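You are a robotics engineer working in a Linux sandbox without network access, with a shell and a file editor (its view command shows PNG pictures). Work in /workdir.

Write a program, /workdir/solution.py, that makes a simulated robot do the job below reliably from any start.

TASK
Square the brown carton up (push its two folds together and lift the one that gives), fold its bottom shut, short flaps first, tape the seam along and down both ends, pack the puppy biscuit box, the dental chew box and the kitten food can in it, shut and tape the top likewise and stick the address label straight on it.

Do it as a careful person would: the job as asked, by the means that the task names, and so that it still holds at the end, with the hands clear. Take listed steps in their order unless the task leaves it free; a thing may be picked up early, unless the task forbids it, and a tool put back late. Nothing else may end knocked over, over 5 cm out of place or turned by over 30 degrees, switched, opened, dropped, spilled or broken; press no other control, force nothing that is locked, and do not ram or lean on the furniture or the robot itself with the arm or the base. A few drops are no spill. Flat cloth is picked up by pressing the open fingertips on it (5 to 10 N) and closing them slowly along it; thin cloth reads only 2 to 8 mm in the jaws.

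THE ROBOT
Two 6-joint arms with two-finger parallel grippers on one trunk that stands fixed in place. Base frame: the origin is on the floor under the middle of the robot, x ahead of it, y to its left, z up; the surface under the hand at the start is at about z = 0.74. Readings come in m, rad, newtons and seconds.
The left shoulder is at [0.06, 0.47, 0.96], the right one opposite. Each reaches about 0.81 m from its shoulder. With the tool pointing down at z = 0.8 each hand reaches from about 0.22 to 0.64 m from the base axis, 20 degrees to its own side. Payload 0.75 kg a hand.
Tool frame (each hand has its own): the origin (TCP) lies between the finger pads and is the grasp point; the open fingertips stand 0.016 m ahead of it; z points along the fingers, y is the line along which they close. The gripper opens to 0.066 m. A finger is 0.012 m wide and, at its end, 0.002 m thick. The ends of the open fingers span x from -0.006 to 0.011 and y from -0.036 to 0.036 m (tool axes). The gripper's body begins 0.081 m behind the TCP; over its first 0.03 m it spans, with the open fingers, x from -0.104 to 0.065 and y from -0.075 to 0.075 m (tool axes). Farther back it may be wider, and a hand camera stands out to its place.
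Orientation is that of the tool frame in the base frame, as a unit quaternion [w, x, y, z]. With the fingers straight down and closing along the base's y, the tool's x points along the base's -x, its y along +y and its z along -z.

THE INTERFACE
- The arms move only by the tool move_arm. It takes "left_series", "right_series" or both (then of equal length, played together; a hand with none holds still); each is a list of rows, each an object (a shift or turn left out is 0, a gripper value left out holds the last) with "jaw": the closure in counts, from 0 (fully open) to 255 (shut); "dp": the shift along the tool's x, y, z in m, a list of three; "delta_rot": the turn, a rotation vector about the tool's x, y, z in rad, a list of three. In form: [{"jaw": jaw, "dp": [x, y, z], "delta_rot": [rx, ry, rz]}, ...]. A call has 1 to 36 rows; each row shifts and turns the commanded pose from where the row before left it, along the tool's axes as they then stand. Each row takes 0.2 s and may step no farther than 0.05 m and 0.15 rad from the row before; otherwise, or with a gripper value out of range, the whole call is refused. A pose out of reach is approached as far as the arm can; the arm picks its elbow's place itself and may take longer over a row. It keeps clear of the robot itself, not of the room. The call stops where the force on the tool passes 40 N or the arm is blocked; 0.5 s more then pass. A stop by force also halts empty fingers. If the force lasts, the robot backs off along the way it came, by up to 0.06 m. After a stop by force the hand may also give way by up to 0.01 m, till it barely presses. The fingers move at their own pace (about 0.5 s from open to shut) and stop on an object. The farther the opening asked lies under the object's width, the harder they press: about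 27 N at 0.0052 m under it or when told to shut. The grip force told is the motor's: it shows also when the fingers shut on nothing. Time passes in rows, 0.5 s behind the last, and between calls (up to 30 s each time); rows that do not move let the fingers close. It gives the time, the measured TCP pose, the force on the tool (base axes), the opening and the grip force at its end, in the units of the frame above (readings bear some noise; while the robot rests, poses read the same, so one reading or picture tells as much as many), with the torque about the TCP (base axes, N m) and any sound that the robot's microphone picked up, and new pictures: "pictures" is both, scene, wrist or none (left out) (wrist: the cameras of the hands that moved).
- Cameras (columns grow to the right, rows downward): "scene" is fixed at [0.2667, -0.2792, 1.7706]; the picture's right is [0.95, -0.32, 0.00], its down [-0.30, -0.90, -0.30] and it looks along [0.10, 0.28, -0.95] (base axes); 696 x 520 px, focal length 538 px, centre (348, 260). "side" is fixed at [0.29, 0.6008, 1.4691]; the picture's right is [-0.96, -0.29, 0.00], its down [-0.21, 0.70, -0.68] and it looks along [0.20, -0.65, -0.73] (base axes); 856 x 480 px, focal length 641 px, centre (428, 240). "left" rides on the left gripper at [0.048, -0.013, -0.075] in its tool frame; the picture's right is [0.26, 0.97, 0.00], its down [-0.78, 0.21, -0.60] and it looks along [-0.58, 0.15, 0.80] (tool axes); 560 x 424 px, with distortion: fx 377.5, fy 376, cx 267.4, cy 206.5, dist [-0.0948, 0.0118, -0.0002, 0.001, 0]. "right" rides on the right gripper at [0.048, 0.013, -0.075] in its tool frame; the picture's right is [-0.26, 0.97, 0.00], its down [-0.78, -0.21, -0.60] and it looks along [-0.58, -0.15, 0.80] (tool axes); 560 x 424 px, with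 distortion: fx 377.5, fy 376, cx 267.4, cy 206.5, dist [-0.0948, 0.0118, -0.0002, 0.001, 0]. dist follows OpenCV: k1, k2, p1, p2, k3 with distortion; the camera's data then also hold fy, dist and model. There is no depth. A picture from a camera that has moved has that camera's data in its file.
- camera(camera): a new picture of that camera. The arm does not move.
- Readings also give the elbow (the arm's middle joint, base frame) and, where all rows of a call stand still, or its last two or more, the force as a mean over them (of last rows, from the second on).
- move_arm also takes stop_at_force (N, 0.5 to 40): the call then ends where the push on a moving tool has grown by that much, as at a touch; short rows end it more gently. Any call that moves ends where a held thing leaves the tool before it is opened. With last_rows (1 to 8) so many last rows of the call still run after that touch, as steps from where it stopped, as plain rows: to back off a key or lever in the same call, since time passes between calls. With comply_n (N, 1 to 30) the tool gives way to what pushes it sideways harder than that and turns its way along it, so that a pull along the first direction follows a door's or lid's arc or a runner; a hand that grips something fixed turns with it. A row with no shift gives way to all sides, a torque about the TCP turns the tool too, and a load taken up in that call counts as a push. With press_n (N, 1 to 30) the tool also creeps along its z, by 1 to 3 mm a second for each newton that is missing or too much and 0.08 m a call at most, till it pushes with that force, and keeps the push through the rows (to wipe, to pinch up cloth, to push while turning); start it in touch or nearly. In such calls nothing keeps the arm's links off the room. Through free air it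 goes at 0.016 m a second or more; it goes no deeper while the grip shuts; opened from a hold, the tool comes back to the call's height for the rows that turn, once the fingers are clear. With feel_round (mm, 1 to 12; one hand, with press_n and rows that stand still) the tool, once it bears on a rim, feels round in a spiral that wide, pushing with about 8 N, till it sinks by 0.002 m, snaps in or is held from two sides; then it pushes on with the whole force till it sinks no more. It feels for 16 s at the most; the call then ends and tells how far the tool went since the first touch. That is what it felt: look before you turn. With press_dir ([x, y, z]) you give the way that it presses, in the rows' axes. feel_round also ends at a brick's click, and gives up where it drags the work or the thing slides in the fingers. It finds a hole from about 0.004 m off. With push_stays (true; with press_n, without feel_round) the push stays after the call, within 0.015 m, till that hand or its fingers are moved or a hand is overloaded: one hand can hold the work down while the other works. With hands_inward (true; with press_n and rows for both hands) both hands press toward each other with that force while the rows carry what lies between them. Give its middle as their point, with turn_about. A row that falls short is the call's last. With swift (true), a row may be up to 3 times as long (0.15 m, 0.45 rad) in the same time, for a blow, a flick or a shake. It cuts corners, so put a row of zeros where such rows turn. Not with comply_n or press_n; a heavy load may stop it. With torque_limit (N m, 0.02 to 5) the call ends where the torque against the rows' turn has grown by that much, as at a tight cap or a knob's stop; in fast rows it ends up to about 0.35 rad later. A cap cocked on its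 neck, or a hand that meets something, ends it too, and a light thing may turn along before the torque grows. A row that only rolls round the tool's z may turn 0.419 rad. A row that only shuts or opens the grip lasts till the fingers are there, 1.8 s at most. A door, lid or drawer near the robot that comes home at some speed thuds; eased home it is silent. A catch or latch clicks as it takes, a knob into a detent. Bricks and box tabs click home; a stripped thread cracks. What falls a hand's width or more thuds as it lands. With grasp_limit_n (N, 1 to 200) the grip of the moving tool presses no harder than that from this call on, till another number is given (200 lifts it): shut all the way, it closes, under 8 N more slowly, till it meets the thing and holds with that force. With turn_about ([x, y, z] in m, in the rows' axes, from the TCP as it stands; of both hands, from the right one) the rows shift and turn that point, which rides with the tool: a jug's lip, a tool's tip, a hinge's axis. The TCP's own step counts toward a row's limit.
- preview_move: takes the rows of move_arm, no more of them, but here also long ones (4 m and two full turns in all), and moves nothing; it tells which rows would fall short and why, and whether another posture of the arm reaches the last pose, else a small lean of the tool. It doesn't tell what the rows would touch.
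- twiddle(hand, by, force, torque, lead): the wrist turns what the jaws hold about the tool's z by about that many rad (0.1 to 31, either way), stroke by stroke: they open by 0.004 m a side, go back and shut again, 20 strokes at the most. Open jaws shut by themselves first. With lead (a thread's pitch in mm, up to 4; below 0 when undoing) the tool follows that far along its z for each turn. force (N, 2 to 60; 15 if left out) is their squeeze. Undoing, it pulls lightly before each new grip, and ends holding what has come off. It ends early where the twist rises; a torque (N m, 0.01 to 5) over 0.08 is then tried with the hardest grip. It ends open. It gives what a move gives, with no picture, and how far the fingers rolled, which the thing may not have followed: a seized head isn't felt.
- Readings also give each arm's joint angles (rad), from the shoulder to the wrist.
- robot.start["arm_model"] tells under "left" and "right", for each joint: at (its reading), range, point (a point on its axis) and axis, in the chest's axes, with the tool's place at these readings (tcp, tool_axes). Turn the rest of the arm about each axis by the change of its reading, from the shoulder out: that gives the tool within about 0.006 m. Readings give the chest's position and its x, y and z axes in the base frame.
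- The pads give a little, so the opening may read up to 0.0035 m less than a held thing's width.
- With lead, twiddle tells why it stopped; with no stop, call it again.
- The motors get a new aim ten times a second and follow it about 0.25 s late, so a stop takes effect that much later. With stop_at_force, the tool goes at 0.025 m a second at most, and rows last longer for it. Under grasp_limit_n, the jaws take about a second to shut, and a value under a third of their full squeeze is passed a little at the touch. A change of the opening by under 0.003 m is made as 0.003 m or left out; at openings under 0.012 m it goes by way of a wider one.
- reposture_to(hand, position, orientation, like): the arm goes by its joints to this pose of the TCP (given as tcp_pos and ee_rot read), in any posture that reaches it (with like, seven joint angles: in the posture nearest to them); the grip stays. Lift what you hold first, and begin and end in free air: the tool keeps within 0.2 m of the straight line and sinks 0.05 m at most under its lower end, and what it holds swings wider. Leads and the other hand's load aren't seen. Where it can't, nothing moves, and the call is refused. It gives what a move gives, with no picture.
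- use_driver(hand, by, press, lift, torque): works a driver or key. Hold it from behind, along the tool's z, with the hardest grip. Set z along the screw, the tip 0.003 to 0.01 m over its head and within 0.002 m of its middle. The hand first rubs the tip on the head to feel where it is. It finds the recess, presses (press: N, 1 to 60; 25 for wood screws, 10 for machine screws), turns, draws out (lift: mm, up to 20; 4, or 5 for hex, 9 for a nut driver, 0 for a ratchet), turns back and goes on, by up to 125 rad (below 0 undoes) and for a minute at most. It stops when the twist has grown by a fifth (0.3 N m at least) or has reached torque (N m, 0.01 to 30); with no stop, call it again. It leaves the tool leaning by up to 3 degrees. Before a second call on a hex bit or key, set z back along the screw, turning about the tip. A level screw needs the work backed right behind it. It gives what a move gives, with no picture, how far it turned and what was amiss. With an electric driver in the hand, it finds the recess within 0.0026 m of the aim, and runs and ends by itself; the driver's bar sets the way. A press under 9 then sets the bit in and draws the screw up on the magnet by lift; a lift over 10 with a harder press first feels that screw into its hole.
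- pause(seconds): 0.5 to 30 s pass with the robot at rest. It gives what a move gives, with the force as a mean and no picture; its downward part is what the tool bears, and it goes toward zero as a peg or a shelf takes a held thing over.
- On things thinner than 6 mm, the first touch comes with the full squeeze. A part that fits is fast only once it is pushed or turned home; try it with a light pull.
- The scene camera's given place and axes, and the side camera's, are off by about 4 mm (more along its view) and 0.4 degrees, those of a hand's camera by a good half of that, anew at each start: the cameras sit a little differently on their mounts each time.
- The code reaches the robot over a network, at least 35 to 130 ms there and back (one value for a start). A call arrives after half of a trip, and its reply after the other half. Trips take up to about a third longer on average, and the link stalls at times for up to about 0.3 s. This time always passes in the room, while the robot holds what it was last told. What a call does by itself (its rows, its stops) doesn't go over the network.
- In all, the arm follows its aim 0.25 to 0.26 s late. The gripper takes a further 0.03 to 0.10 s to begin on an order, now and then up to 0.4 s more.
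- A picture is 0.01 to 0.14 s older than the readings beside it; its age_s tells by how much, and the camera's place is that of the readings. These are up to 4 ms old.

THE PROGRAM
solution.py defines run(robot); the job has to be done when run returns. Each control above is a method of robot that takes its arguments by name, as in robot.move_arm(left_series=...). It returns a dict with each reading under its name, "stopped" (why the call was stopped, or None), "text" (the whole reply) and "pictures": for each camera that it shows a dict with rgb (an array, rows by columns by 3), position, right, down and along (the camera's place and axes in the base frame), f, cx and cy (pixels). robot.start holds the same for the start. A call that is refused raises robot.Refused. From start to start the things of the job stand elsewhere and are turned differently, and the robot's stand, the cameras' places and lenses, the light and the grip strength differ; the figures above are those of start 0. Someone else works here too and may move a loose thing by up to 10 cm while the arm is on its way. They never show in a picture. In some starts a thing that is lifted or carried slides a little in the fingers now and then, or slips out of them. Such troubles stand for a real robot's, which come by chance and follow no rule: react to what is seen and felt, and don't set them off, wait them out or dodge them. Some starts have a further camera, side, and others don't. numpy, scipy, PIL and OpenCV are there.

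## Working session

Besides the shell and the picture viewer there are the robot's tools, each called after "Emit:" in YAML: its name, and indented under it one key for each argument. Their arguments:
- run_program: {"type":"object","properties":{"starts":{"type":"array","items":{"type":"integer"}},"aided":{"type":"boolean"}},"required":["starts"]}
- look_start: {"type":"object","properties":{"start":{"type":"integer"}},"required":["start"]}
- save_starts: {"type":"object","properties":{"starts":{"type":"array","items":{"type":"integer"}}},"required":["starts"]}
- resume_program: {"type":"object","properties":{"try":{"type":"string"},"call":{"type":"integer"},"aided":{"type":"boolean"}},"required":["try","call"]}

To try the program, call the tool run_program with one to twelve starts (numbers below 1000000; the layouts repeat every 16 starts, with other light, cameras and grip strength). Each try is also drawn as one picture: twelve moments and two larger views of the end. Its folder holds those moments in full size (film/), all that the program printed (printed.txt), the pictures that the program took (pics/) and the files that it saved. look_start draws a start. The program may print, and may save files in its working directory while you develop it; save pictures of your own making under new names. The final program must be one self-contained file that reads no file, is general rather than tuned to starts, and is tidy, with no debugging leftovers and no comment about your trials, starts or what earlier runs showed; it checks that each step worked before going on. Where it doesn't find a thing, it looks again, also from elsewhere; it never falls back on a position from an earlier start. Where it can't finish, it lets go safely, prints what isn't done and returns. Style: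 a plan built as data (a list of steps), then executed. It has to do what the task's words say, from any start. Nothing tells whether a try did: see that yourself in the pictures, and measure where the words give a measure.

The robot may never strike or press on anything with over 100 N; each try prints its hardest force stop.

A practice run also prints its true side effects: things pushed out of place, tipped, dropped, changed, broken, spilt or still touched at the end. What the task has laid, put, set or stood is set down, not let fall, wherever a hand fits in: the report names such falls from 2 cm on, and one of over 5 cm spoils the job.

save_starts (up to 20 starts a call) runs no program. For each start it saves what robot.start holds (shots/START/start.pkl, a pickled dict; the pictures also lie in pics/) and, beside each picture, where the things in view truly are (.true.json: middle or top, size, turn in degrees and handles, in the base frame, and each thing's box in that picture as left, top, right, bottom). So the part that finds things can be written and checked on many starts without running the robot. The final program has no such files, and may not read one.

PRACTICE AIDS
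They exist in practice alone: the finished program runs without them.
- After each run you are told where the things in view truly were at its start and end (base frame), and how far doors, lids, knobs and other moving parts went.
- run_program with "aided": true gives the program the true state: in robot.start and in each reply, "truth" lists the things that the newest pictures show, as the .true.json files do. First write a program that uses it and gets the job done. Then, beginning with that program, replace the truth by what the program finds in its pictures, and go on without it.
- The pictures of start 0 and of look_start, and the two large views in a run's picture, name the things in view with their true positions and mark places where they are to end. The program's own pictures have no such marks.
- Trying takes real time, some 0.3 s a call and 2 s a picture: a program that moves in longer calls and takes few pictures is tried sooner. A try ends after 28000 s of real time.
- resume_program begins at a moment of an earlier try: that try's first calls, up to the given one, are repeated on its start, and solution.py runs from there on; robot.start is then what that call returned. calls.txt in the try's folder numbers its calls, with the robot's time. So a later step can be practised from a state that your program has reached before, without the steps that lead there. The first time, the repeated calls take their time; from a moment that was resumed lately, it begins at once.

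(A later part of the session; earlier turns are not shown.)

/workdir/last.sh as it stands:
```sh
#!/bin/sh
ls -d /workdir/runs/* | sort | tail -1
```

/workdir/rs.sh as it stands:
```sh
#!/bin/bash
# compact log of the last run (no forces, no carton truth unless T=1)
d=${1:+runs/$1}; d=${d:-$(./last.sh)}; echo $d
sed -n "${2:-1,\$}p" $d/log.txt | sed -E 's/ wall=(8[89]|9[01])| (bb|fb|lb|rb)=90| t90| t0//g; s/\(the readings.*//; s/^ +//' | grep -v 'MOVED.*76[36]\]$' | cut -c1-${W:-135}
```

```bash
cd /workdir; sed -n 1,25p src/f_scripts.py; echo ...; sed -n 300,500p src/f_scripts.py
```

```text
# ---------------------------------------------------------------- the scripts

LEFT, RIGHT, NO_PUSH = ("left",), ("right",), np.zeros(3)
GUN_HANGS, GUN_SAGS, HANDLE_WIDTH = (45, 0.056, 0.017), (50, 0.046, 0.013), 0.022
LABEL_BITE, LABEL_LANE = 0.012, 0.042


def holds(hand, width, name):
    """A check that the jaws have something of that width between them."""
    def check(robot):
        if not width - 0.007 < robot.arm[hand].width < width + 0.004:
            raise Failure(f"the {hand} hand has no proper hold of the {name}")
    return check


def arrived(hands, within, what):
    """A check that hands got to their goals."""
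    def check(robot):
        if any(np.linalg.norm(robot.arm[hand].miss) > within for hand in hands):
            raise Failure(f"something is in the way of {what}")
    return check


...


@options(hold_roll=(1, -1), hold_pitch=(45, 55, 62, 38), hold_swivel=(0, -15, 15))
def holding_shut(carton, hold_roll, hold_pitch, hold_swivel):
    """Press both long flaps shut with the open left hand, at the near end of the seam."""
    def left(z, force=0.0, **more):
        R = rz(rad(hold_swivel)) @ aim(slant(X, -Z, hold_pitch), x=hold_roll * Z)
        return dict(dict(left=carton.frame @ tip([-0.09, 0, carton.top + 0.002 + z], R), push=dict(left=-force * Z),
                         speed=0.005), **more)

    return [left(0.1, travel=True, jaws=dict(left=OPEN)), left(0.07, speed=0.012, feel=LEFT),
            left(0.045), left(0.033, 4), left(0.018, 8), left(0, 10),
            left(0, 18, dwell=1, bear=LEFT, check=arrived(LEFT, 0.015, "holding the flaps shut"))]


def gun_grip(lean=40, along=0.056, height=0.02, swivel=0, across=0.0):
    """The tool's pose in the gun's frame."""
    return pose([along, across, height], rz(rad(swivel)) @ aim(slant(-Z, X, lean), x=X))


@options(swivel=(0, 5, -5, 10, -10, 15, -15))
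def taking_the_gun(gun, swivel):
    T = gun.frame @ gun_grip(swivel=swivel)
    held = holds("right", HANDLE_WIDTH, gun.name)
    return [dict(right=shifted(T, 0.13 * Z), travel=True, jaws=dict(right=OPEN)),
            dict(right=shifted(T, 0.04 * Z), jaws=dict(right=0.046), speed=0.015, feel=RIGHT),
            dict(right=T, speed=0.01, check=arrived(RIGHT, 0.012, "the gun's handle")),
            dict(jaws=dict(right=SHUT), dwell=5, check=held),
            dict(right=shifted(T, 0.01 * Z), load=dict(right=Load(gun, gun_grip(), 0.45)), speed=0.005),
            dict(right=shifted(T, 0.04 * Z), load=dict(right=Load(gun, gun_grip())), speed=0.005, dwell=3),
            dict(right=shifted(T, 0.1 * Z), load=dict(right=Load(gun, gun_grip(*GUN_HANGS))), speed=0.012, check=held)]


@options(swivel=(0, 5, -5, 10, -10, 15, -15))
def laying_the_gun_down(gun, place, along, swivel):
    T = place @ gun_grip(along=along, swivel=swivel)
    return [dict(right=shifted(T, 0.11 * Z), travel=True),
            dict(right=shifted(T, 0.05 * Z), speed=0.012),
            dict(right=shifted(T, 0.012 * Z), load=dict(right=Load(gun, gun_grip(), 0.45)), speed=0.005),
            dict(right=T, load=dict(right=Load()), speed=0.005, dwell=1),
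            dict(jaws=dict(right=0.046), dwell=3, may_stop=True),
            dict(right=shifted(T, 0.06 * Z)), dict(right=shifted(T, 0.13 * Z), jaws=dict(right=OPEN), dwell=2)]


def gun_at(carton, grip, x, z, lead, normal=90, force=0.0, out=0.0, y=0.0, **more):
    """A leg in which the gun's roller touches the point x, y, z of the carton's top from the direction normal.

    The handle is ahead of the roller by the lead angle.
    """
    K, face, R = carton.frame, slant(X, Z, normal), ry(-rad(lead)) @ np.column_stack([-Z, X, -Y])
    centre = vec(x, y, carton.top - 0.001 + z) + (ROLLER_RADIUS + out) * face
    return dict(dict(right=K @ pose(centre - R @ ROLLER, R) @ grip, push=dict(right=-force * K[:3, :3] @ face),
                     speed=0.005, turn=0.05), **more)


@options(x=(0.11, 0.14, 0.08, 0.05, 0.02), z=(0.08, 0.065), lead=(5, 15, -5))
def showing_the_gun(carton, gun, x, z, lead):
    return [gun_at(carton, gun_grip(*GUN_HANGS), x, z, lead, travel=True,
                   check=holds("right", HANDLE_WIDTH, gun.name))]


@options(last_lead=(76, 72, 69, 66, 62, 56), aside_swivel=(-55, -35, -75), aside_roll=(-1, 1), rise=(0.03, 0.06, 0.09),
         change=(-0.015, 0.0, 0.015, 0.03, 0.045, 0.06), hover=((0.02, 0.04), (-0.01, 0.025)),
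         retreat=((-0.02, 0, 0.025), (-0.035, 0, 0.012), (-0.02, 0.03, 0.012)))
def taping(carton, gun, grip, last_lead, aside_swivel, aside_roll, rise, change, hover, retreat, firmer=0.0, lane=0.0):
    """Roll the gun up the far wall, along the seam and down the near wall, and draw it off till the tape parts.

    It steps over the corners, where it would jump if it pressed. The left hand holds the flaps, and moves aside when
    the roller has come to the point change. Where no tape is heard to unroll on a wall, it tries to either side.
    """
    K, end, roller = carton.frame, LONG / 2 + BOARD, functools.partial(gun_at, carton, grip, y=lane)
    held, leads = holds("right", HANDLE_WIDTH, gun.name), np.linspace(min(last_lead + 7, 78), last_lead, 3)
    lowest = -0.052 - 0.004 * firmer

    def aside(up, out=0.0):
        R = aim(rz(rad(aside_swivel)) @ X - Z, x=aside_roll * Z)
        return K @ tip([-0.03 - out, 0.066 + out, carton.top + 0.005 + up], R)

    def far_wall(veer, force):
        y = lane + veer - 0.006
        return [roller(end, -TAPE_TAIL, -8, 0, out=0.012, y=y, speed=0.01, feel=RIGHT),
                roller(end, -TAPE_TAIL, -8, 0, force + firmer, y=y, dwell=1, bear=RIGHT),
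                dict(listen=True), *[roller(end, z, -8, 0, force + firmer + 1, y=y) for z in (-0.028, -0.01)]]

    def near_wall(z, force, **more):
        return [roller(-end, z, leads[0], 180, out=0.012, dwell=6, **more),
                roller(-end, z, leads[0], 180, force + firmer, listen=True, dwell=1)]

    def again(z, force, veer):
        return [roller(-end, z, leads[0], 180, out=0.012), *near_wall(z, force, veer=dict(right=veer * K[:3, 1]))]

    def unrolls(robot):
        return "rip" in robot.heard

    def sticks(robot):
        if not unrolls(robot):
            raise Failure("the tape does not stick to the carton")

    return [roller(end, hover[0], 0, 0, out=hover[1], travel=True, load=dict(right=Load(gun, grip, touch=ROLLER)),
                   check=held),
            *far_wall(0, 6),
            dict(unless=(unrolls, far_wall(-0.014, 6), far_wall(0.012, 6), far_wall(0, 8)), check=sticks),
            roller(end, -0.008, -8, 0, out=0.008), roller(end, 0, 4, 45, out=0.012),
            roller(end - 0.016, 0, 16, out=0.01, feel=RIGHT),
            roller(end - 0.016, 0, 18, 90, 8, dwell=2),
            *[roller(x, 0, 22, 90, 8, feel=RIGHT, check=held) for x in np.linspace(0.085, change, 4)],
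            dict(left=K[:3, :3] @ retreat, push=dict(left=NO_PUSH), speed=0.008),
            dict(left=aside(0.07, 0.04), travel=True, jaws=dict(left=SHUT)),
            dict(left=aside(0.025)),
            dict(left=aside(0), push=dict(left=-8 * Z), speed=0.008),
            dict(bear=LEFT), dict(push=dict(left=-18 * Z)),
            roller(-0.055, 0, 24, 90, 8, feel=RIGHT), roller(-0.095, 0, 30, 90, 8, feel=RIGHT, check=held),
            roller(-end + 0.012, 0, 33, 90, 7), roller(-end - 0.006, 0, 36, 90, 4),
            roller(-end, 0, 48, 160, 1, out=0.012), *near_wall(-0.018, 7.5, feel=RIGHT),
            dict(unless=(lambda robot: unrolls(robot) and robot.right.miss[2] < 0.01, [dict(bear=RIGHT), dict(dwell=3)],
                         again(-0.022, 8, 0.015), again(-0.022, 8, -0.03), again(-0.03, 9.5, 0.015))),
            roller(-end, -0.035, leads[1], 180, 8 + firmer), roller(-end, lowest, leads[2], 180, 8 + firmer),
            roller(-end, lowest, last_lead, 180, out=0.012),
            roller(-end, rise / 2 - 0.055, 30, 180, out=0.05, turn=0.08),
            roller(-end, rise - 0.055, 20, 180, out=0.11, dwell=2),
            dict(left=0.06 * Z, right=0.06 * Z, push=dict(left=NO_PUSH), speed=0.012)]


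def good_grip(good, turn, pitch, along=0.0):
    """The tool's pose in the frame of a box or can that it holds across its width."""
    return pose([along, 0, good.size[2] - 0.007], rz(rad(turn)) @ aim(slant(-Z, X, pitch), y=Y))


def taking(good, hand, grip, away):
    """Take a box or can, draw it away (x, y) from what overhangs it and lift it."""
    start, held = good.frame @ grip, holds(hand, good.size[1], good.name)

    def down(z, within, **more):
        return {hand: shifted(start, z * Z), "speed": 0.01, "check": arrived((hand,), within, f"the {good.name}"), **more}

    return [{hand: shifted(start, 0.085 * Z), "travel": True, "jaws": {hand: OPEN}},
            down(0.055, 0.016, feel=(hand,)), down(0.032, 0.012, feel=(hand,)), down(0.01, 0.009), down(0, 0.012),
            {"jaws": {hand: SHUT}, "dwell": 6, "check": held},
            {hand: [shifted(start, vec(*away, z)) for z in (0.015, 0.04, 0.065)], "load": {hand: Load(good, grip)},
             "speed": 0.015, "check": held}]


def setting_down(good, hand, way):
    """Lower a box or can through some tool poses, let it go at the last and rise to the height of the first."""
    held, free = holds(hand, good.size[1], good.name), arrived((hand,), 0.014, f"the {good.name}")
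    return [{hand: way[0], "travel": True, "feel": (hand,), "check": held},
            *[{hand: way[k], "speed": 0.012, "check": lambda robot: (held(robot), free(robot)),
               "otherwise": [{hand: way[k - 1::-1], "speed": 0.012}]} for k in range(1, len(way))],
            {"jaws": {hand: min(OPEN, good.size[1] + 0.012)}, "load": {hand: Load()}, "dwell": 3, "may_stop": True},
            {hand: (way[0][2, 3] - way[-1][2, 3] + 0.02) * Z, "speed": 0.018}]


def standing_on_table(good, hand, grip, goal):
    return setting_down(good, hand, [shifted(goal @ grip, z * Z) for z in (0.05, 0.0)])


TURNS = (0, 180, 90, -90, 45, -45, 135, -135)
AWAYS = ((0, 0), (-0.025, 0), (0, -0.025), (-0.02, -0.02), (0.025, 0), (0, 0.025))
HAND_ROOM = skin([drum(0, 0, 0.05, (0.05, 0.09)), drum(0, 0, 0.08, (0.11, 0.13))], 0.03)


@options(heading=tuple(range(180, 540, 30)), far=(0.04, 0.06, 0.08), roll=(0, 90, 180, -90), lean=(0, 15, 30))
def nudging(good, hand, heading, far, roll, lean):
    """Press on a box or can and slide it out to where there is room round it."""
    way = rz(rad(heading))[:, 0]
    R, top = aim(slant(-Z, -way, lean), x=way) @ rz(rad(roll)), good.frame[:3, 3] + good.size[2] * Z

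    def at(done, up, force=0.0, **more):
        return {hand: tip(top + done * far * way + up * Z, R), "push": {hand: -force * Z}, "speed": 0.008, **more}

    moved = [apply(shifted(good.frame, done * far * way), skin(good.own, 0.02)) for done in (0.5, 1)]
    room = apply(shifted(good.frame, far * way), HAND_ROOM)
    return [at(0, 0.07, travel=True, jaws={hand: OPEN}), at(0, 0.05, jaws={hand: 0.02}, dwell=2),
            at(0, 0.015, feel=(hand,)), at(0, -0.002, 4, feel=(hand,)), {"dwell": 1, "feel": (hand,)},
            at(0.5, -0.002, 5, sweep=moved[0]), at(1, -0.002, 5, sweep=moved[1]), at(1, 0.012), at(1, 0.07, sweep=room)]


@options(turn=TURNS, pitch=(0, 15, -15, 28, -28), along=(0, 0.02, -0.02), away=AWAYS,
         x=(0.34, 0.36, 0.32, 0.38, 0.3, 0.41), y=(-0.04, -0.06, -0.02, -0.08, 0.0), yaw=tuple(range(0, 360, 30)))
def passing_over(good, turn, pitch, along, away, x, y, yaw):
    """Set a box or can down with the left hand where the right one can take it."""
    goal, grip = spot(x, y, rad(yaw)), good_grip(good, turn, pitch, along if good.period else 0)
    return [*taking(good, "left", grip, away), *standing_on_table(good, "left", grip, goal),
            dict(sweep=apply(goal, HAND_ROOM))]


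@options(turn=TURNS, end=(0, 180), pitch=(0, 10, -10, 20, -20), along=(0, 0.015, -0.015), away=AWAYS,
         slot=tuple(itertools.product((0, 0.036, -0.043, 0.06, -0.06), (0.05, -0.05))))
def packing(good, carton, turn, end, pitch, along, away, slot):
    """Set a box or can down in a slot. The hand only just fits between the long flaps, so it leans over and goes in
    by a zigzag: first the fingers, then the lower end of its body, then the upper end."""
    (x, y), grip = slot, good_grip(good, turn, pitch, along if good.period else 0)
    side, lean = math.copysign(1, y), rad(24)
    T = pose([x, 0, 2 * BOARD + 0.003 + good.size[1] / 2 * math.sin(lean)], rx(side * lean) @ rz(rad(end - turn))) @ grip
    _, tip_y, tip_z = apply(T, TIP * Z)
    way = [carton.frame @ shifted(T, [0, side * out - tip_y, z - tip_z]) for out, z in (
        (0.025, 0.24), (0.03, 0.195), (0.048, 0.175), (0.048, 0.125), (0.034, 0.105), (0.034, 0.065), (0.04, tip_z))]
    bounds, ends = carton.bounds, [part for k in (0, 2) for part in carton.parts[3 * k:3 * k + 2]]
    return [*[dict(leg, shun=bounds) for leg in taking(good, "right", grip, away)],
            *[dict(leg, shun=ends) for leg in setting_down(good, "right", way)]]
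```

```bash
cd /workdir; sed -n 1,205p src/d_things.py
```

```text
# ---------------------------------------------------------------- the things and how they are found

LONG, WIDE, HIGH, FLAP, BOARD = 0.24, 0.17, 0.101, 0.086, 0.004
SHORT_HINGE, LONG_HINGE = 0.047, 0.051
TAPE_TAIL = 0.045
ROLLER, ROLLER_RADIUS = vec(0.238, -0.031, 0.029), 0.0125
GUN_PLATE = [block((0.058, 0.16), (-0.017, 0.045), (0, 0.003))]
LABEL_LENGTH, LABEL_WIDTH, FEEDER_HEIGHT = 0.114, 0.076, 0.075
CHANCE, FINEST, GLARE = 0.2, 0.0007, math.log(3 * 235 + 60)
CORNERS = np.array(list(itertools.product((-1, 1), repeat=3)) * 2)
OCTAGONS = np.array([(math.cos(a), math.sin(a), z) for a in np.arange(8) * math.pi / 4 for z in (-1, 1)])


class Thing:
    """A rigid thing that stands at the state x, y, yaw. It looks the same after each period of yaw.

    Its halo is room round its thin parts that the hands keep out of.
    """

    def __init__(self, name, parts, period, sure=0.45, mass=0.1, centre=(0, 0, 0.02), halo=()):
        self.name, self.own, self.period, self.sure, self.mass, self.centre = name, parts, period, sure, mass, centre
        self.state, self.lift, self.spread = None, 0.0, vec(0.008, 0.008, 0.1 if period else 0)
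        self.doubts, self.halo = [], halo

    def shape(self, state):
        return placed(shifted(spot(*state[:3]), self.lift * Z), self.own)

    def variants(self, state):
        """Other states worth a try, too far off to be reached by small changes."""
        return []

    @property
    def parts(self):
        return [] if self.state is None else self.shape(self.state)

    @property
    def frame(self):
        return spot(*self.state[:3])

    @property
    def bounds(self):
        return placed(self.frame, self.halo)

    def move_to(self, T):
        self.state[:3] = T[0, 3], T[1, 3], math.atan2(T[1, 0], T[0, 0])

    def at(self, x, y, yaw):
        """The same thing at another place."""
        other = copy.deepcopy(self)
        other.state[:3] = x, y, yaw
        return other

    def fall(self, T, lift):
        """It has dropped from about the pose T on to something lift high."""
        self.doubt()
        self.move_to(T)
        self.lift = lift

    def doubt(self):
        """Before its state is changed: till it is seen again, it may also have stayed as it is."""
        doubts, self.doubts = self.doubts, []
        self.doubts = [copy.deepcopy(self)] + doubts


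class Good(Thing):
    """A box or a can that is to be packed, if it can be, at the slot (x, y) of the carton."""

    def __init__(self, name, size, colour, slot):
        (x, y, z), self.size, self.colour, self.slot = vec(*size) / 2, vec(*size), colour, slot
        if x == y:
            super().__init__(name, [drum(0, 0, x, (0, 1.3 * z), colour), drum(0, 0, x, (1.3 * z, 2 * z))], 0, 0.55)
        elif x == z:
            super().__init__(name, placed(pose(z * Z, rx(math.pi / 2)), [drum(0, 0, x, (-y, y), colour)]), math.pi)
        else:
            super().__init__(name, [block((-x, x), (-y, y), (0, 2 * z), colour)], math.pi)

    def fall(self, T, lift):
        """It may have landed on its side; a can then points any way."""
        super().fall(T, lift)
        for turn in (0,) if self.period else (-1, 0, 1):
            self.doubts.append(Good(self.name, self.size[[0, 2, 1]], self.colour, self.slot))
            self.doubts[-1].state, self.doubts[-1].lift = self.state + turn * Z, lift


class Carton(Thing):
    """The state is x, y, yaw, the angle between its walls and the angles of the upper flaps.

    Walls and flaps are counted round from the +x end, so the even ones are the short ones.
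    """

    def __init__(self):
        super().__init__("brown carton", None, 2 * math.pi, 0.42)
        self.stance, self.loose = "lying", ()
        self.spread = vec(0.008, 0.008, 0.06, 0, 0, 0, 0, 0)

    @property
    def middle(self):
        """The height of the middle of the walls while it stands."""
        return LONG_HINGE + (FLAP if self.stance == "on flaps" else BOARD / 2)

    @property
    def top(self):
        """The height of its shut top."""
        return self.middle + LONG_HINGE + BOARD / 2

    @property
    def bounds(self):
        """One block round the standing carton, whose thin boards would slip between the points of a hand's skin."""
        points = apply(inv(self.frame), skin(self.parts, 0.1))
        return [] if self.stance == "lying" else placed(self.frame, [block(*zip(points.min(0), points.max(0)))])

    def body(self, state):
        if self.stance != "lying":
            return shifted(spot(*state[:3]), self.middle * Z)
        return spot(*state[:3]) @ pose(R=rx(math.pi / 2)) @ pose(WIDE / 2 * rz(state[3])[:, 0] + BOARD * Y)

    def shape(self, state):
        a, b = LONG / 2 * X, WIDE / 2 * rz(state[3])[:, 0]
        lower, parts = math.pi / 2 if self.stance == "on bottom" else 0, []
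        for k, (centre, along) in enumerate(((a, b), (b, -a), (-a, -b), (-b, a))):
            half = np.linalg.norm(along)
            wall = pose(centre, rz(math.atan2(along[1], along[0]))) @ pose(-BOARD / 2 * Y)
            parts.append(Part(wall, vec(half, BOARD / 2, HIGH / 2), "card", False))
            for up, angle in ((1, state[4 + k]), (-1, lower)):
                hinge = wall @ pose(up * (LONG_HINGE if k % 2 else SHORT_HINGE) * Z, rx(-up * angle))
                parts.append(Part(hinge @ pose(up * FLAP / 2 * Z), vec(half - 0.003, BOARD / 2, FLAP / 2), "card", False))
        return placed(self.body(state), parts)

    def flap(self, k, angle=None):
        """The part that is an upper flap, as it stands or at an angle in degrees."""
        return self.shape(self.state if angle is None else np.where(np.arange(8) == 4 + k, rad(angle), self.state))[3 * k + 1]

    def expect(self, flaps=None, skew=None, loose=()):
        """Tell the angles (degrees) that it should have now, and for some of them the others that they may have."""
        if flaps is not None:
            self.state[4:] = rad(flaps)
        if skew is not None:
            self.state[3] = rad(skew)
        self.loose, self.spread[3:] = loose, 0
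        for k, _ in loose:
            self.spread[k] = 0.06 if k == 3 else 0.12

    def surrounds(self, point):
        x, y, _ = apply(inv(self.frame), point)
        return self.stance == "on bottom" and abs(x) < LONG / 2 and abs(y) < WIDE / 2

    def variants(self, state):
        return [[np.where(np.arange(8) == k, rad(angle), state) for angle in angles] for k, angles in self.loose
                if angles]


class Gun(Thing):
    """The tape gun. It lies on its plate, unless a fall has flipped it."""

    def __init__(self):
        super().__init__("tape gun", placed(pose(0.029 * Z), [
            block((-0.055, 0.072), (-0.011, 0.011), (-0.014, 0.014), "red"),
            drum(0.132, 0.030, 0.054, (-0.024, 0.024), "orange"), drum(0.132, 0.030, 0.037, (-0.024, 0.026), "red"),
            drum(ROLLER[0], ROLLER[1], ROLLER_RADIUS, (-0.025, 0.025), "dark")]),
            2 * math.pi, mass=0.45, centre=(0.12, 0.02, 0.029))
        self.flipped = False

    def shape(self, state):
        if self.flipped:
            return placed(spot(*state[:3]) @ pose(0.052 * Z, rx(math.pi)), self.own + GUN_PLATE)
        return super().shape(state)

    def fall(self, T, lift):
        super().fall(T, 0)
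        self.doubt()
        self.flipped = not self.flipped


def label():
    x, y, z = LABEL_LENGTH / 2, LABEL_WIDTH / 2, FEEDER_HEIGHT
    return Thing("address label", [block((-x, x), (-y, y), (z, z + 0.0005), "white"),
                                   block((-0.033, 0.085), (-0.06, 0.06), (0, z), "dark")], 2 * math.pi, 0.3,
                 halo=[block((-x - 0.009, x), (-y - 0.009, y + 0.009), (z - 0.013, z + 0.013)),
                       block((-0.04, 0.092), (-0.067, 0.067), (0, z + 0.007))])


def outline(solid, eye):
    """Points along the parts' edges: the part's number, and the point and the edge's direction in its frame."""
    step, found = np.clip(solid.half.max() / 12, 0.004, 0.009), []
    for k, half in enumerate(solid.half):
        edges = []
        if solid.round[k]:
            angles = np.linspace(0, 2 * math.pi, math.ceil(2 * math.pi * half[0] / step), endpoint=False)
            ring = np.column_stack([np.cos(angles), np.sin(angles), 0 * angles])
            edges += [((ring + up * Z) * half, np.cross(Z, ring)) for up in (-1, 1)]
            x, y, _ = apply(inv(solid.T[k]), eye)
            flank = math.acos(min(1, half[0] / math.hypot(x, y)))
            lines = [(2, rz(math.atan2(y, x) + side * flank)[:, 0]) for side in (-1, 1)]
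        else:
            lines = [(axis, np.roll(vec(0, u, v), axis)) for axis in range(3) for u in (-1, 1) for v in (-1, 1)]
        for axis, corner in lines:
            count, way = int(2 * half[axis] / step), np.eye(3)[axis]
            marks = (2 * np.arange(count)[:, None] + 1) / max(count, 1) - 1
            edges.append(((corner + marks * way) * half, np.tile(way, (count, 1))))
        points, ways = (np.vstack(column) for column in zip(*edges))
        found.append((np.full(len(points), k), points, ways))
    return (np.concatenate(column) for column in zip(*found))
```

```bash
cd /workdir; sed -n 205,399p src/d_things.py; cat dev/hooks.py | head -150
```

```text
def evidence(view, solids, others, reach):
    """For each edge point of solids[0] in sight: how much the picture looks like that edge at each step across it,
    and by how many steps the edge moves across in the further solids. A step is a pixel, or more from close by."""
    solid, eye = solids[0], view.T[:3, 3]
    part, local, way = outline(solid, eye)
    points = np.einsum("nij,nj->ni", solid.T[part, :3, :3], local) + solid.T[part, :3, 3]
    px, far = view.project(points), np.linalg.norm(points - eye, axis=1)
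    along = view.project(points + 0.001 * np.einsum("nij,nj->ni", solid.T[part, :3, :3], way)) - px
    keep = (sample(view.clear, px[None])[0] > 0) & ((points - eye) @ view.T[:3, 2] > 0.02)
    keep &= np.linalg.norm(along, axis=1) * far > 0.0003 * view.f[0]
    for blocker in [solid] + others:
        keep[keep] = blocker.entries(eye, unit(points[keep] - eye)).min(0) > far[keep] - 0.0006
    if keep.sum() < 4:
        return None
    grain = max(1, FINEST * view.f[0] / np.median(far[keep]))
    part, local, px, along = part[keep], local[keep], px[keep], grain * unit(along[keep])
    across = along @ np.array([[0, 1], [-1, 0]])
    moves = [((view.project(np.einsum("nij,nj->ni", s.T[part, :3, :3], local) + s.T[part, :3, 3]) - px) * across).sum(1)
             / grain ** 2 for s in solids]
    line = px[:, None] + np.arange(-reach - 3, reach + 4)[:, None] * across[:, None]
    tone = np.log(sum(sample(view.rgb, line + shift * along[:, None]).astype(np.float32) for shift in (-1.5, 0, 1.5)) + 60)
    step = np.linalg.norm(tone[:, 4:-2] - tone[:, 2:-4], axis=2) + 1e-6
    peak = maximum_filter1d(step, 5)
    value = step ** 2 / (peak ** 2 + 0.1 ** 2)
    shown, glare = {colour: view.shows(colour, line) for colour in set(solid.colour)}, tone.max(2) > GLARE
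    for side, window in ((-1, slice(0, -6)), (1, slice(6, None))):
        entries = solid.entries(eye, view.rays(px + 3 * side * across) @ view.T[:3, :3].T)
        beside = np.where(np.isfinite(entries.min(0)), solid.colour[entries.argmin(0)], "")
        for colour, shows in shown.items():
            inside, outside = beside == colour, (beside == "") & (solid.colour[part] == colour) & (colour != "any")
            value[inside] *= 0.2 + 0.8 * np.maximum(shows, glare * (colour != "dark"))[inside, window]
            value[outside] *= 1 - 0.6 * shows[outside, window]
    clear = sample(view.clear, line) > 0
    value[~(clear[:, :-6] & clear[:, 6:])] = CHANCE
    return value, np.array(moves).T[:, 1:]


def agreement(shape, state, views, others):
    """By how much the pictures show a shape's edges better than chance, summed, and how well on average."""
    found = [evidence(view, [Solid(shape(state))], others, 2) for view in views]
    values = np.concatenate([value.max(1) for value, _ in filter(None, found)] + [np.zeros(10)])
    return (values - 1.5 * CHANCE).sum(), values.mean()


def fit(shape, start, spread, views, others, levels=((1, 2.5), (0.4, 1.3), (0.15, 0.8))):
    """The state near the start at which the shape's edges lie best on those of the pictures."""
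    state, free, random = start.copy(), np.flatnonzero(spread), np.random.default_rng(0)
    for width, blur in levels:
        solids = [Solid(shape(state + 0.02 * change)) for change in np.vstack([0 * spread, np.diag(spread)[free]])]
        reach = round(4 + 36 * width)
        found = list(filter(None, (evidence(view, solids, others, reach) for view in views)))
        if not found:
            break
        value, moves = (np.vstack(column) for column in zip(*found))
        value = gaussian_filter1d(value, blur, mode="nearest") * math.sqrt(blur) - CHANCE
        rows = np.tile(np.arange(len(value), dtype=np.float32), (120, 1))
        moves, best, gone = (moves / 0.02).astype(np.float32), np.zeros(len(free)), (state - start)[free] / spread[free]
        for size in width * np.geomspace(1.5, 0.08, 6 + 2 * len(free)):
            tries = best + size * random.normal(size=(120, len(free))) * (random.random((120, len(free))) < 0.5)
            tries[0] = best
            score = cv2.remap(value, tries.astype(np.float32) @ moves.T + reach, rows, cv2.INTER_LINEAR).sum(1)
            best = tries[np.argmax(score - 0.5 * ((tries + gone) ** 2).sum(1))]
        state[free] += best * spread[free]
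    return state


def showing(views, colour, points):
    """For each row of a table of points, the share of them that the pictures show in a colour."""
    shown, seen = np.zeros((2, len(points)))
    for view in views:
        px = view.project(points)
        clear = sample(view.clear, px) * ((points - view.T[:3, 3]) @ view.T[:3, 2] > 0.02)
        shown, seen = shown + (view.shows(colour, px) * clear).sum(1), seen + clear.sum(1)
    return shown / (seen + points.shape[1])


def coloured(parts):
    return [part for part in parts if part.colour not in ("any", "dark")]


def silhouetting(thing, views, some_state):
    """A function that tells for a state how much more the thing's silhouettes hold of its colours than of others."""
    colour = "+".join(sorted({part.colour for part in coloured(thing.shape(some_state))}))
    tints = []
    for view in views:
        px = np.stack(np.meshgrid(*[np.arange(0, size, 4) for size in view.clear.shape[::-1]]), -1)
        tint = view.shows(colour.replace("+white", ""), px) - 0.5
        if "+white" in colour:
            tint = 2 * np.maximum(tint, 0) + 0.3 * view.shows(colour, px) - 0.3
        tints.append(tint * sample(view.clear, px))

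    def held(state):
        solid, total = Solid([part for part in thing.shape(state) if part.colour != "dark"]), 0
        corners = np.where(solid.round[:, None, None], OCTAGONS, CORNERS) * solid.half[:, None]
        corners = corners @ solid.T[:, :3, :3].transpose(0, 2, 1) + solid.T[:, None, :3, 3]
        for view, tint in zip(views, tints):
            mask, middle = np.zeros(tint.shape, np.uint8), corners.mean((0, 1)) - view.T[:3, 3]
            if middle @ view.T[:3, 2] > 0.03:
                for hull, own in zip((view.project(corners) / 4).round().astype(np.int32), solid.colour):
                    cv2.fillConvexPoly(mask, cv2.convexHull(hull), int(own != "any"))
                total += tint[mask > 0].sum() * np.linalg.norm(middle) / view.f[0]
        return total

    return held


def climb(score, state, spread, steps):
    """A better state by random steps that get smaller. Returns its score and the state."""
    random, best = np.random.default_rng(0), score(state)
    for size in np.geomspace(1, 0.2, steps):
        other = state + size * spread * random.normal(size=len(state)) * (random.random(len(state)) < 0.6)
        best, state = max((best, state), (score(other), other), key=lambda pair: pair[0])
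    return best, state


def likely_states(thing, state, views, reach, turn):
    """A few states within a reach and a turn of a state, at which the pictures show the thing's colours."""
    parts = coloured(placed(inv(spot(*state[:3])), thing.shape(state)))
    points = np.random.default_rng(0).permutation(skin(parts, 0.02))[:24]
    colour = "+".join(sorted({part.colour for part in parts})).replace("+white", "")
    places = np.array(list(itertools.product(*(np.arange(c - r, c + r, 0.012) for c, r in zip(state, reach)), [TABLE])))
    span = min(2 * turn, thing.period)
    yaws = state[2] + span * np.linspace(-0.5, 0.5, math.ceil(span / 0.4) + 1)
    scores = np.array([showing(views, colour, places[:, None] + points @ rz(yaw).T) for yaw in yaws])
    states = [state, *itertools.chain(*thing.variants(state))]
    for _ in range(12):
        k, n = np.unravel_index(scores.argmax(), scores.shape)
        states.append(np.concatenate([places[n, :2], [yaws[k]], state[3:]]))
        scores[max(k - 1, 0):k + 2, np.linalg.norm(places - places[n], axis=1) < 0.045] = -1
    score, spread = silhouetting(thing, views, state), thing.spread * np.where(np.arange(len(state)) == 3, 5, 2.5)
    for steps, keep in ((30, 6), (100, 4)):
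        found, states = sorted((climb(score, state, spread, steps) for state in states), key=lambda pair: -pair[0]), []
        for _, state in found:
            if len(states) < keep and all((np.abs(state - other) > 1.5 * spread).any() for other in states):
                states.append(state)
    return states


def best_views(views, parts, count=5):
    """The pictures that show the most of some parts."""
    points = skin(parts, 0.03)

    def shown(view):
        depth = (points - view.T[:3, 3]) @ view.T[:3, 2]
        return (sample(view.clear, view.project(points)[None])[0] * (depth > 0.02) / np.maximum(depth, 0.3)).sum()

    return sorted(views, key=shown, reverse=True)[:count]


def refine(thing, state, views, others):
    """The thing's best state near a state, how strongly the pictures speak for it and how well it fits."""
    views = best_views(views, thing.shape(state))
    if thing.variants(state):
        state = fit(thing.shape, state, thing.spread, views, others, ((1, 2.5), (0.3, 1.0)))
        for k in range(len(thing.variants(state))):
            state = max([state] + thing.variants(state)[k], key=lambda s: agreement(thing.shape, s, views, others))
    state = fit(thing.shape, state, thing.spread, views, others)
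    return (state, *agreement(thing.shape, state, views, others))


def search(thing, views, others, near, reach, turn):
    """As refine, for the thing's best state where it is believed to be, or else round there or round near."""
    found = [] if near is not None else [refine(thing, thing.state, views, others)]
    if found and found[0][2] >= thing.sure + 0.12:
        return found[0]

    def credible(state, _, quality):
        """Another place has to show the thing clearly better, and very well where something else is believed to be."""
        if found and found[0][2] >= thing.sure and np.linalg.norm((state - found[0][0])[:2]) > 0.05:
            return quality > max(found[0][2] + 0.15, 0.65)
        return quality > 0.7 or all(other.distances(skin(thing.shape(state), 0.02)).min() > -0.01 for other in others)

    rivals = [refine(thing, state, views, others)
              for state in likely_states(thing, thing.state if near is None else near, views, reach, turn)]
    return max(found + [rival for rival in rivals if credible(*rival)] or [(None, -math.inf, 0)],
               key=lambda result: result[1])


def locate(thing, views, others, near=None, reach=(0.12, 0.12), turn=0.6):
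    """Find a thing in pictures and settle the doubts about it. Returns whether it was found."""
    others = [Solid(others)] if others else []
    found = [(guess, *search(guess, views, others, near, reach, turn)) for guess in [thing] + thing.doubts]
    guess, state, _, quality = max(found, key=lambda result: result[2])
    if quality >= thing.sure:
        vars(thing).update(vars(guess), state=state, doubts=[])
    return quality >= thing.sure


def table_edge(views):
    """How far ahead the table's grey top begins, behind its wooden rim."""
    xs = np.arange(0.17, 0.34, 0.003)
    lines = np.array([[(x, y, TABLE) for y in np.linspace(-0.45, 0.3, 60)] for x in xs])
    return xs[np.argmax(showing(views, "grey", lines + 0.006 * X) * showing(views, "card", lines - 0.005 * X))]


# ======== development hooks
import pickle, builtins, time, zlib, base64, traceback
np.set_printoptions(suppress=True, precision=3, linewidth=220)
_log = open('log.txt', 'w')
def print(*a, **k):
    builtins.print(*a, file=_log, **k); _log.flush()
def mm(v): return str(np.round(1000 * np.asarray(v)).astype(int).tolist()).replace(' ', '')
def ints(v): return str(np.round(np.asarray(v)).astype(int).tolist()).replace(' ', '')
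class Link:
    def __init__(s, robot, n=0): s._r = robot; s.start = robot.start; s.n = n; s.Refused = robot.Refused; s.last = robot.start; s.truth = {}; s.t = 0; s.seen = {}; s.sounds = []
    def __getattr__(s, name):
        f = getattr(s._r, name)
        def call(**k):
            r = f(**k); s.n += 1; s.t = r.get('time', s.t)
            if name != 'camera': s.truth = {}; s.last = r
            s.truth.update({t['name']: t for t in r.get('truth', [])})
            for n, t in s.truth.items():
                if 'centre' in t and not n.startswith('brown carton'):
                    c = vec(*t['centre'])
                    if n in s.seen and np.linalg.norm(c - s.seen[n]) > 0.012 and c[2] < 0.79 and s.seen[n][2] < 0.79: print(f'   MOVED [{s.n}] {n} {mm(s.seen[n])}->{mm(c)}')
                    s.seen[n] = c
            for l in r['text'].split('\n'):
                if name != 'camera' and ':' in l and not any(w in l.split(':')[0] for w in ('time','tcp_pos','ee_rot','wrist_force','moment','width','finger_force','joint angles','elbow','chest','allow a turn','stops so far','mean force','truth')):
                    if l.startswith('heard'): s.sounds.append(l[7:40])
                    else: print('   TXT', s.n, l[:150])
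            return r
        return call
def carton_truth(T):
    o = ''
    if 'brown carton' in T: c = T['brown carton']; o = f"C{mm(c['centre'])} y{c['yaw']:.0f} t{c['tilt']} "
    w = [t['now'] for n, t in sorted(T.items()) if n.startswith('brown carton') and n.endswith('wall') and 'now' in t and 'back' not in n]
    if w: o += f'wall={w[0]:.0f} ' if w[0] > 5 else f'wall={w[0]:.1f} '
    for n, t in sorted(T.items()):
        if n.startswith('brown carton') and n.endswith('flap') and abs(t['now']) > 2.5: o += ''.join(w[0] for w in n.split()[2:4]) + f"={t['now']:.0f} "
    return o
def versus(job, thing):
    T = job.robot.link.truth
    if thing.name == 'brown carton':
        P = np.array([p.T[:3, 3] for p in thing.parts]); d = []
        for n, t in T.items():
            if n == 'brown carton' or n.startswith('brown carton') and n.endswith('wall'): e = P[::3] - t['centre']; d.append(e[np.linalg.norm(e, axis=1).argmin()])
        o = f'{mm(thing.state[:2])} {ints(deg(thing.state[2:]))}'
        if d: o += f' err{mm(np.mean(d, 0))}'
        if 'brown carton' in T: o += f" {wrap(deg(thing.state[2]) - T['brown carton']['yaw'], 90):.1f}"
        return o + ' | ' + carton_truth(T)
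    t = T.get('red tape gun' if 'gun' in thing.name else thing.name); o = f'{mm(thing.state[:2])} {deg(thing.state[2]):.0f}'
    if t is None: return o
    c = t['handles'][0] if 'gun' in thing.name else t['centre']
    return o + f" err{mm(thing.state[:2] - c[:2])} {wrap(deg(thing.state[2]) - t['yaw'], 90):.1f} z{c[2]} t{t.get('tilt')}"
JOB = []
def packed(v): return {k: cv2.imencode('.jpg', x, [1, 97])[1] if k == 'rgb' else cv2.imencode('.png', x)[1] if k == 'clear' else x for k, x in v.__dict__.items() if k != 'maps'}
_refine, _locate, _weigh, _move, _find, _survey = refine, locate, Job.weigh, Robot.move, Job.find, Job.survey
QS = []
def refine(*a):
    r = _refine(*a); QS.append(r[1:]); return r
def locate(thing, views, *a, **k):
    QS.clear(); j = JOB[0]; before = thing.state is not None and pickle.loads(pickle.dumps(snapshot(j))); ok = _locate(thing, views, *a, **k)
    print(f"  see[{j.robot.link.n}] {thing.name[:12]} q{max(QS)[1]:.2f}/{len(QS)} " + (versus(j, thing) if ok else 'NOT FOUND ' + carton_truth(j.robot.link.truth)))
    if KEEP or not ok: pickle.dump(dict(views=[packed(v) for v in views], truth=j.robot.link.truth, name=thing.name, state=snapshot(j), before=before), open(f'look{j.robot.link.n}.pkl', 'wb'))
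    return ok
def weigh(s, write, choices, *a, **k):
    c, v = _weigh(s, write, choices, *a, **k)
    print(f"  plan {getattr(write, 'func', write).__name__} {c:.1f}", ' '.join(f'{n}:{x}' for n, x in v.items() if x != choices[n][0])); return c, v
MARKS = {}; SPLIT = SNAP = False; SPLITS = (); NOW = [0]
def move(s, *legs, **k):
    if (SPLIT or NOW[0] in SPLITS) and len(legs) > 1: return all([move(s, l, **k) for l in legs])
    try: return _move(s, *legs, **k)
    finally:
        if legs[0].get('speed') != 1:
            L = s.link; hs = [h for h in HANDS if s.arm[h].push.any() or any(h in l or h in l.get('jaws', ()) for l in legs)]
            g, extra = L.truth.get('red tape gun'), ''
            if g and s.right.load.thing is JOB[0].gun and g['centre'][2] > 0.82:
                G = s.right.pose @ inv(s.right.load.grip); h = vec(*g['handles'][0]); d = unit(vec(*g['centre']) - h); e = G[:3, :3] @ unit([0.094, 0.0168, 0])
                P = h + rot(np.cross(e, d)) @ G[:3, :3] @ (ROLLER - 0.029 * Z); K = inv(JOB[0].carton.frame)
                if 'brown carton' in L.truth:
                    c = L.truth['brown carton']; yaw = JOB[0].carton.state[2]; yaw += rad(wrap(c['yaw'] - deg(yaw), 90)); o = vec(*c['centre']) - JOB[0].carton.frame[:3, 3]
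                    K = inv(pose(vec(*c['centre']) - np.sign(o @ rz(yaw)[:, 1]) * 0.087 * rz(yaw)[:, 1] + 0.053 * Z, rz(yaw)))
                print(f"   g[{L.n}] goal{mm(apply(K, apply(s.right.goal, s.right.load.touch)))} m{mm(K[:3, :3] @ s.right.miss)} true{mm(apply(K, P))} off{mm(K[:3, :3] @ s.right.offset)} p{np.linalg.norm(s.right.push):.0f} F{ints(K[:3, :3] @ L.last['right_wrist_force'])} w{1000 * s.right.width:.0f} lm{mm(s.left.miss)}", ','.join(L.sounds)); L.sounds.clear(); hs = None
            if hs is not None: print(f"   .[{L.n}]", ' '.join(f"{h[0]}{mm(apply(s.arm[h].goal, s.arm[h].load.touch))} m{mm(s.arm[h].miss)} F{ints(L.last[h + '_wrist_force'])} w{1000 * s.arm[h].width:.0f}" for h in hs if h in legs[-1] or h in legs[-1].get('jaws', ()) or h in legs[-1].get('push', ()) or not any(o in legs[-1] or o in legs[-1].get('jaws', ()) for o in HANDS)), carton_truth(L.truth), ','.join(L.sounds)); L.sounds.clear()
            MARKS[f'c{L.n}'] = pickle.loads(pickle.dumps(snapshot(JOB[0])))
            if SNAP: L.camera(camera=JOB[0].eyes.fixed[-1])
Job.weigh, Robot.move = weigh, move
_measure_grip = measure_grip
def measure_grip(job):
    state = _measure_grip(job); grip = gun_grip(*state); job.robot.link.camera(camera='scene'); g = job.robot.link.truth.get('red tape gun'); G = job.robot.right.pose @ inv(grip)
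    print(f"  grip[{job.robot.link.n}] {mm(grip[:3, 3])} {state[0]:.1f} sw{state[3]:.1f} q{max(QS[-5:])[1]:.2f}", g and f"err handle{mm(apply(G, 0.029 * Z) - g['handles'][0])} centre{mm(apply(G, [0.094, 0.0168, 0.029]) - g['centre'])}")
    pickle.dump(dict(views=[packed(v) for v in job.views], truth=job.robot.link.truth, tool=job.robot.right.pose, state=snapshot(job)), open(f'grip{job.robot.link.n}.pkl', 'wb'))
    return state
def snapshot(job):
    return dict(things=[{k: v for k, v in t.__dict__.items() if k not in ('own', 'doubts', 'halo')} for t in [job.carton, job.gun, job.label] + job.goods], names=[t.name for t in job.things], edge=job.edge, gun_place=job.gun_place,
                arms={h: {k: v for k, v in a.__dict__.items() if k != 'load'} for h, a in job.robot.arm.items()}, loads={h: (a.load.thing and a.load.thing.name, {k: v for k, v in a.load.__dict__.items() if k not in ('thing', 'parts')}) for h, a in job.robot.arm.items()}, grip_limit=job.robot.grip_limit, trim=job.eyes.trim, mount=job.eyes.mount, fixed=job.eyes.fixed, n=job.robot.link.n)
def restore(job, S):
    for t, d in zip([job.carton, job.gun, job.label] + job.goods, S['things']): t.__dict__.update({k: v for k, v in d.items() if k not in ('slot', 'sure', 'mass', 'centre', 'halo')})
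    job.things = [t for t in job.things if t.name in S['names']]; job.edge = S['edge']; job.gun_place = S.get('gun_place', job.gun.frame); job.furnish()
    for h in HANDS: job.robot.arm[h].__dict__.update(S['arms'][h])
    for h, (name, d) in S.get('loads', {}).items():
        l = job.robot.arm[h].load; l.__dict__.update(d); l.thing = next((t for t in job.things if t.name == name), None); l.parts = placed(inv(l.grip), l.thing.own) if l.thing else []
    job.robot.grip_limit = S.get('grip_limit', FULL_GRIP)
    job.eyes.trim, job.eyes.mount, job.eyes.fixed = S['trim'], S['mount'], S['fixed']
KEEP, FIRST, LAST, STATE0 = True, 0, 99, None
def run(robot):
    S = pickle.loads(zlib.decompress(base64.b64decode(STATE0))) if STATE0 else None
    link = Link(robot, S['n'] if S else 0)
    if S:
        pics = {c: dict(rgb=np.zeros((4, 4, 3)), right=X, down=Y, along=Z, position=Z, f=1, cx=1, cy=1) for c in HANDS}
        link.start = dict(robot.start, pictures=pics)
    job = Job(link); JOB.append(job); states = {}
    if S: restore(job, S)
    try:
        if 'experiment' in globals(): experiment(job)
        for k, step in enumerate(PLAN):
            if not FIRST <= k <= LAST: continue
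            if k: states[k] = pickle.loads(pickle.dumps(snapshot(job))); pickle.dump(states, open('state.pkl', 'wb'))
            NOW[0] = k; print(f'STEP {k} {step.what} [{link.n}] t={link.t}')
            if not carry_out(job, step._replace(done=lambda job, done=step.done: done(job) or print('  CHECK FAILED'))): print('NOT DONE', step.what); break
        else:
            states[min(LAST, len(PLAN) - 1) + 1] = snapshot(job); pickle.dump(states, open('state.pkl', 'wb')); print('ALL DONE')
    except Exception:
        print(traceback.format_exc()[-1500:])
    pickle.dump({**states, **MARKS}, open('state.pkl', 'wb'))
    print(f'END [{link.n}] t={link.t}')
```

```bash
cd /workdir; ./rs.sh 144_start305 2>/dev/null | tail -60 | cut -c1-220
```

```text
g[469] goal[146,-12,-45] m[-6,6,1] true[137,-24,-96] off[-16,-2,-15] p0 F[2,1,8] w22 lm[0,4,-1] 
g[470] goal[134,-12,-45] m[-12,1,5] true[137,-23,-96] off[-12,-6,-15] p6 F[8,2,4] w23 lm[0,4,-1] 
g[471] goal[134,-12,-10] m[-21,-2,-10] true[138,-25,-78] off[-12,-6,-15] p7 F[5,1,-6] w23 lm[0,4,-1] 
g[472] goal[146,14,-45] m[-7,2,-1] true[138,-16,-96] off[-12,-6,-15] p0 F[0,0,3] w22 lm[0,4,-1] 
g[473] goal[134,14,-45] m[-11,-2,3] true[138,-15,-96] off[-7,-8,-14] p6 F[8,2,2] w22 lm[0,4,-1] 
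g[474] goal[134,14,-10] m[-21,-4,-10] true[138,-16,-77] off[-11,-8,-14] p7 F[5,1,-7] w23 lm[0,4,-1] 
g[475] goal[146,2,-45] m[-5,-3,-1] true[137,-23,-96] off[-11,-8,-14] p0 F[1,2,5] w22 lm[0,4,-1] 
g[476] goal[134,2,-45] m[-19,3,5] true[137,-21,-95] off[-7,-6,-13] p8 F[8,2,2] w23 lm[0,4,-1] 
g[477] goal[134,2,-10] m[-33,1,-8] true[137,-26,-76] off[-15,-4,-13] p9 F[5,1,-7] w25 lm[0,4,-1] 
Trouble, trying to tape the top: the tape does not stick to the carton.
g[478] goal[101,3,-18] m[6,0,7] true[137,-17,-68] off[0,0,0] p0 F[2,1,-6] w24 lm[0,0,1] 
g[479] goal[101,3,-18] m[7,0,9] true[139,-16,-67] off[0,0,0] p0 F[1,1,-6] w24 lm[0,0,1] 
g[480] goal[107,2,52] m[6,0,1] true[136,-10,-6] off[0,0,0] p0 F[-3,-5,-6] w24 lm[0,0,2] 
see[482] brown carton q0.77/1 [399,-128] [-23,90,90,58,90,54] err[3,6,1] 1.4 | C[363,-214,792] y156 bt=53 ft=53 lt=88 rt=88 
plan laying_the_gun_down 0.0 swivel:5
TXT 484 stopped in row 25 (right hand): the held thing left the tool; the commanded pose is now the measured one
Trouble, trying to recover: a move was stopped (stopped in row 25 (right hand): the held thing left the tool; the commanded pose is now
.[485]  C[359,-213,792] y156 bt=49 ft=50 rt=88  snap
.[486]  C[359,-213,792] y156 bt=49 ft=50 rt=88  
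.[487] l[280,-78,939] m[1,-2,15] F[0,0,-2] w66 r[446,-536,928] m[2,0,8] F[0,0,-2] w0 C[359,-213,792] y156 bt=49 ft=50 rt=88  
see[489] brown carton q0.81/1 [396,-130] [-23,90,90,54,90,53] err[2,4,1] 0.6 | C[359,-213,792] y156 bt=49 ft=50 lt=88 rt=88 
see[496] brown carton q0.73/1 [396,-130] [-23,90,90,52,90,53] err[2,3,1] 0.9 | C[359,-213,792] y156 bt=49 ft=50 lt=88 rt=88 
CHECK FAILED
plan scripts 0.4 hold_roll:-1 hold_pitch:38 hold_swivel:-15 last_lead:62 rise:0.09 change:0.0
plan taking_the_gun 0.0 
see[498] tape gun q0.48/10 [529,-452] -36 err[10,-9] 6.4 z0.761 t176
plan taking_the_gun 0.1 swivel:-5
see[501] tape gun q0.34/5 NOT FOUND C[359,-213,792] y156 bt=49 ft=50 lt=88 rt=88 
see[505] tape gun q0.06/5 NOT FOUND C[359,-213,792] y156 bt=49 ft=50 lt=88 rt=88 
see[509] tape gun q0.35/5 NOT FOUND C[359,-213,792] y156 bt=49 ft=50 lt=88 rt=88 
see[513] tape gun q0.13/5 NOT FOUND C[359,-213,792] y156 bt=49 ft=50 lt=88 rt=88 
Trouble, trying to tape the top: the tape gun is not to be seen.
.[514]  C[359,-213,792] y156 bt=49 ft=50 lt=88 rt=88  
.[515]  C[359,-213,792] y156 bt=49 ft=50 lt=88 rt=88  
.[516] l[324,8,1067] m[0,1,-1] F[-4,4,-2] w66 r[538,-433,1113] m[1,-1,-2] F[-5,-3,-3] w66 C[359,-213,792] y156 bt=49 ft=50 lt=88 rt=88 
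see[518] brown carton q0.76/1 [397,-127] [-23,90,90,53,90,52] err[3,6,1] 1.0 | C[359,-213,792] y156 bt=49 ft=50 lt=88 rt=88 
see[523] brown carton q0.73/1 [396,-130] [-23,90,90,52,90,53] err[2,3,1] 0.8 | C[359,-213,792] y156 bt=49 ft=50 lt=88 rt=88 
CHECK FAILED
plan scripts 0.4 hold_roll:-1 hold_pitch:38 hold_swivel:-15 last_lead:62 rise:0.09 change:0.0
plan taking_the_gun 0.1 swivel:-5
see[525] tape gun q0.45/5 [596,-551] -43 err[69,-121] -0.4 z0.761 t175
plan taking_the_gun 5606.8 swivel:-15
Trouble, trying to tape the top: the arms have no room for taking the gun.
.[526]  C[359,-213,792] y156 bt=49 ft=50 lt=88 rt=88  
.[527]  C[359,-213,792] y156 bt=49 ft=50 lt=88 rt=88  
.[528] l[322,9,1049] m[0,0,-2] F[-3,5,-3] w66 r[568,-482,920] m[0,-1,3] F[0,0,-3] w66 C[359,-213,792] y156 bt=49 ft=50 lt=88 rt=88  
see[530] brown carton q0.76/1 [396,-127] [-23,90,90,52,90,52] err[3,7,1] 1.2 | C[359,-213,792] y156 bt=49 ft=50 lt=88 rt=88 
see[535] brown carton q0.73/1 [395,-129] [-23,90,90,52,90,53] err[2,4,1] 0.7 | C[359,-213,792] y156 bt=49 ft=50 lt=88 rt=88 
CHECK FAILED
plan scripts 0.4 hold_roll:-1 hold_pitch:38 hold_swivel:-15 last_lead:62 rise:0.09 change:0.0
plan taking_the_gun 5606.8 swivel:-15
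Trouble, trying to tape the top: the arms have no room for taking the gun.
.[536]  C[359,-213,792] y156 bt=49 ft=50 lt=88 rt=88  
.[537]  C[359,-213,792] y156 bt=49 ft=50 lt=88 rt=88  
.[538] l[323,8,1054] m[0,0,-1] F[-3,4,-2] w66 r[259,-256,1030] m[-2,0,-1] F[0,1,-2] w66 C[359,-213,792] y156 bt=49 ft=50 lt=88 rt=88  
see[540] brown carton q0.82/1 [396,-129] [-23,90,90,54,90,53] err[2,4,1] 0.7 | C[359,-213,792] y156 bt=49 ft=50 lt=88 rt=88 
see[545] brown carton q0.73/1 [396,-129] [-24,90,90,52,90,53] err[2,5,1] 0.4 | C[359,-213,792] y156 bt=49 ft=50 lt=88 rt=88 
CHECK FAILED
NOT DONE tape the top
END [545] t=1070.2
```

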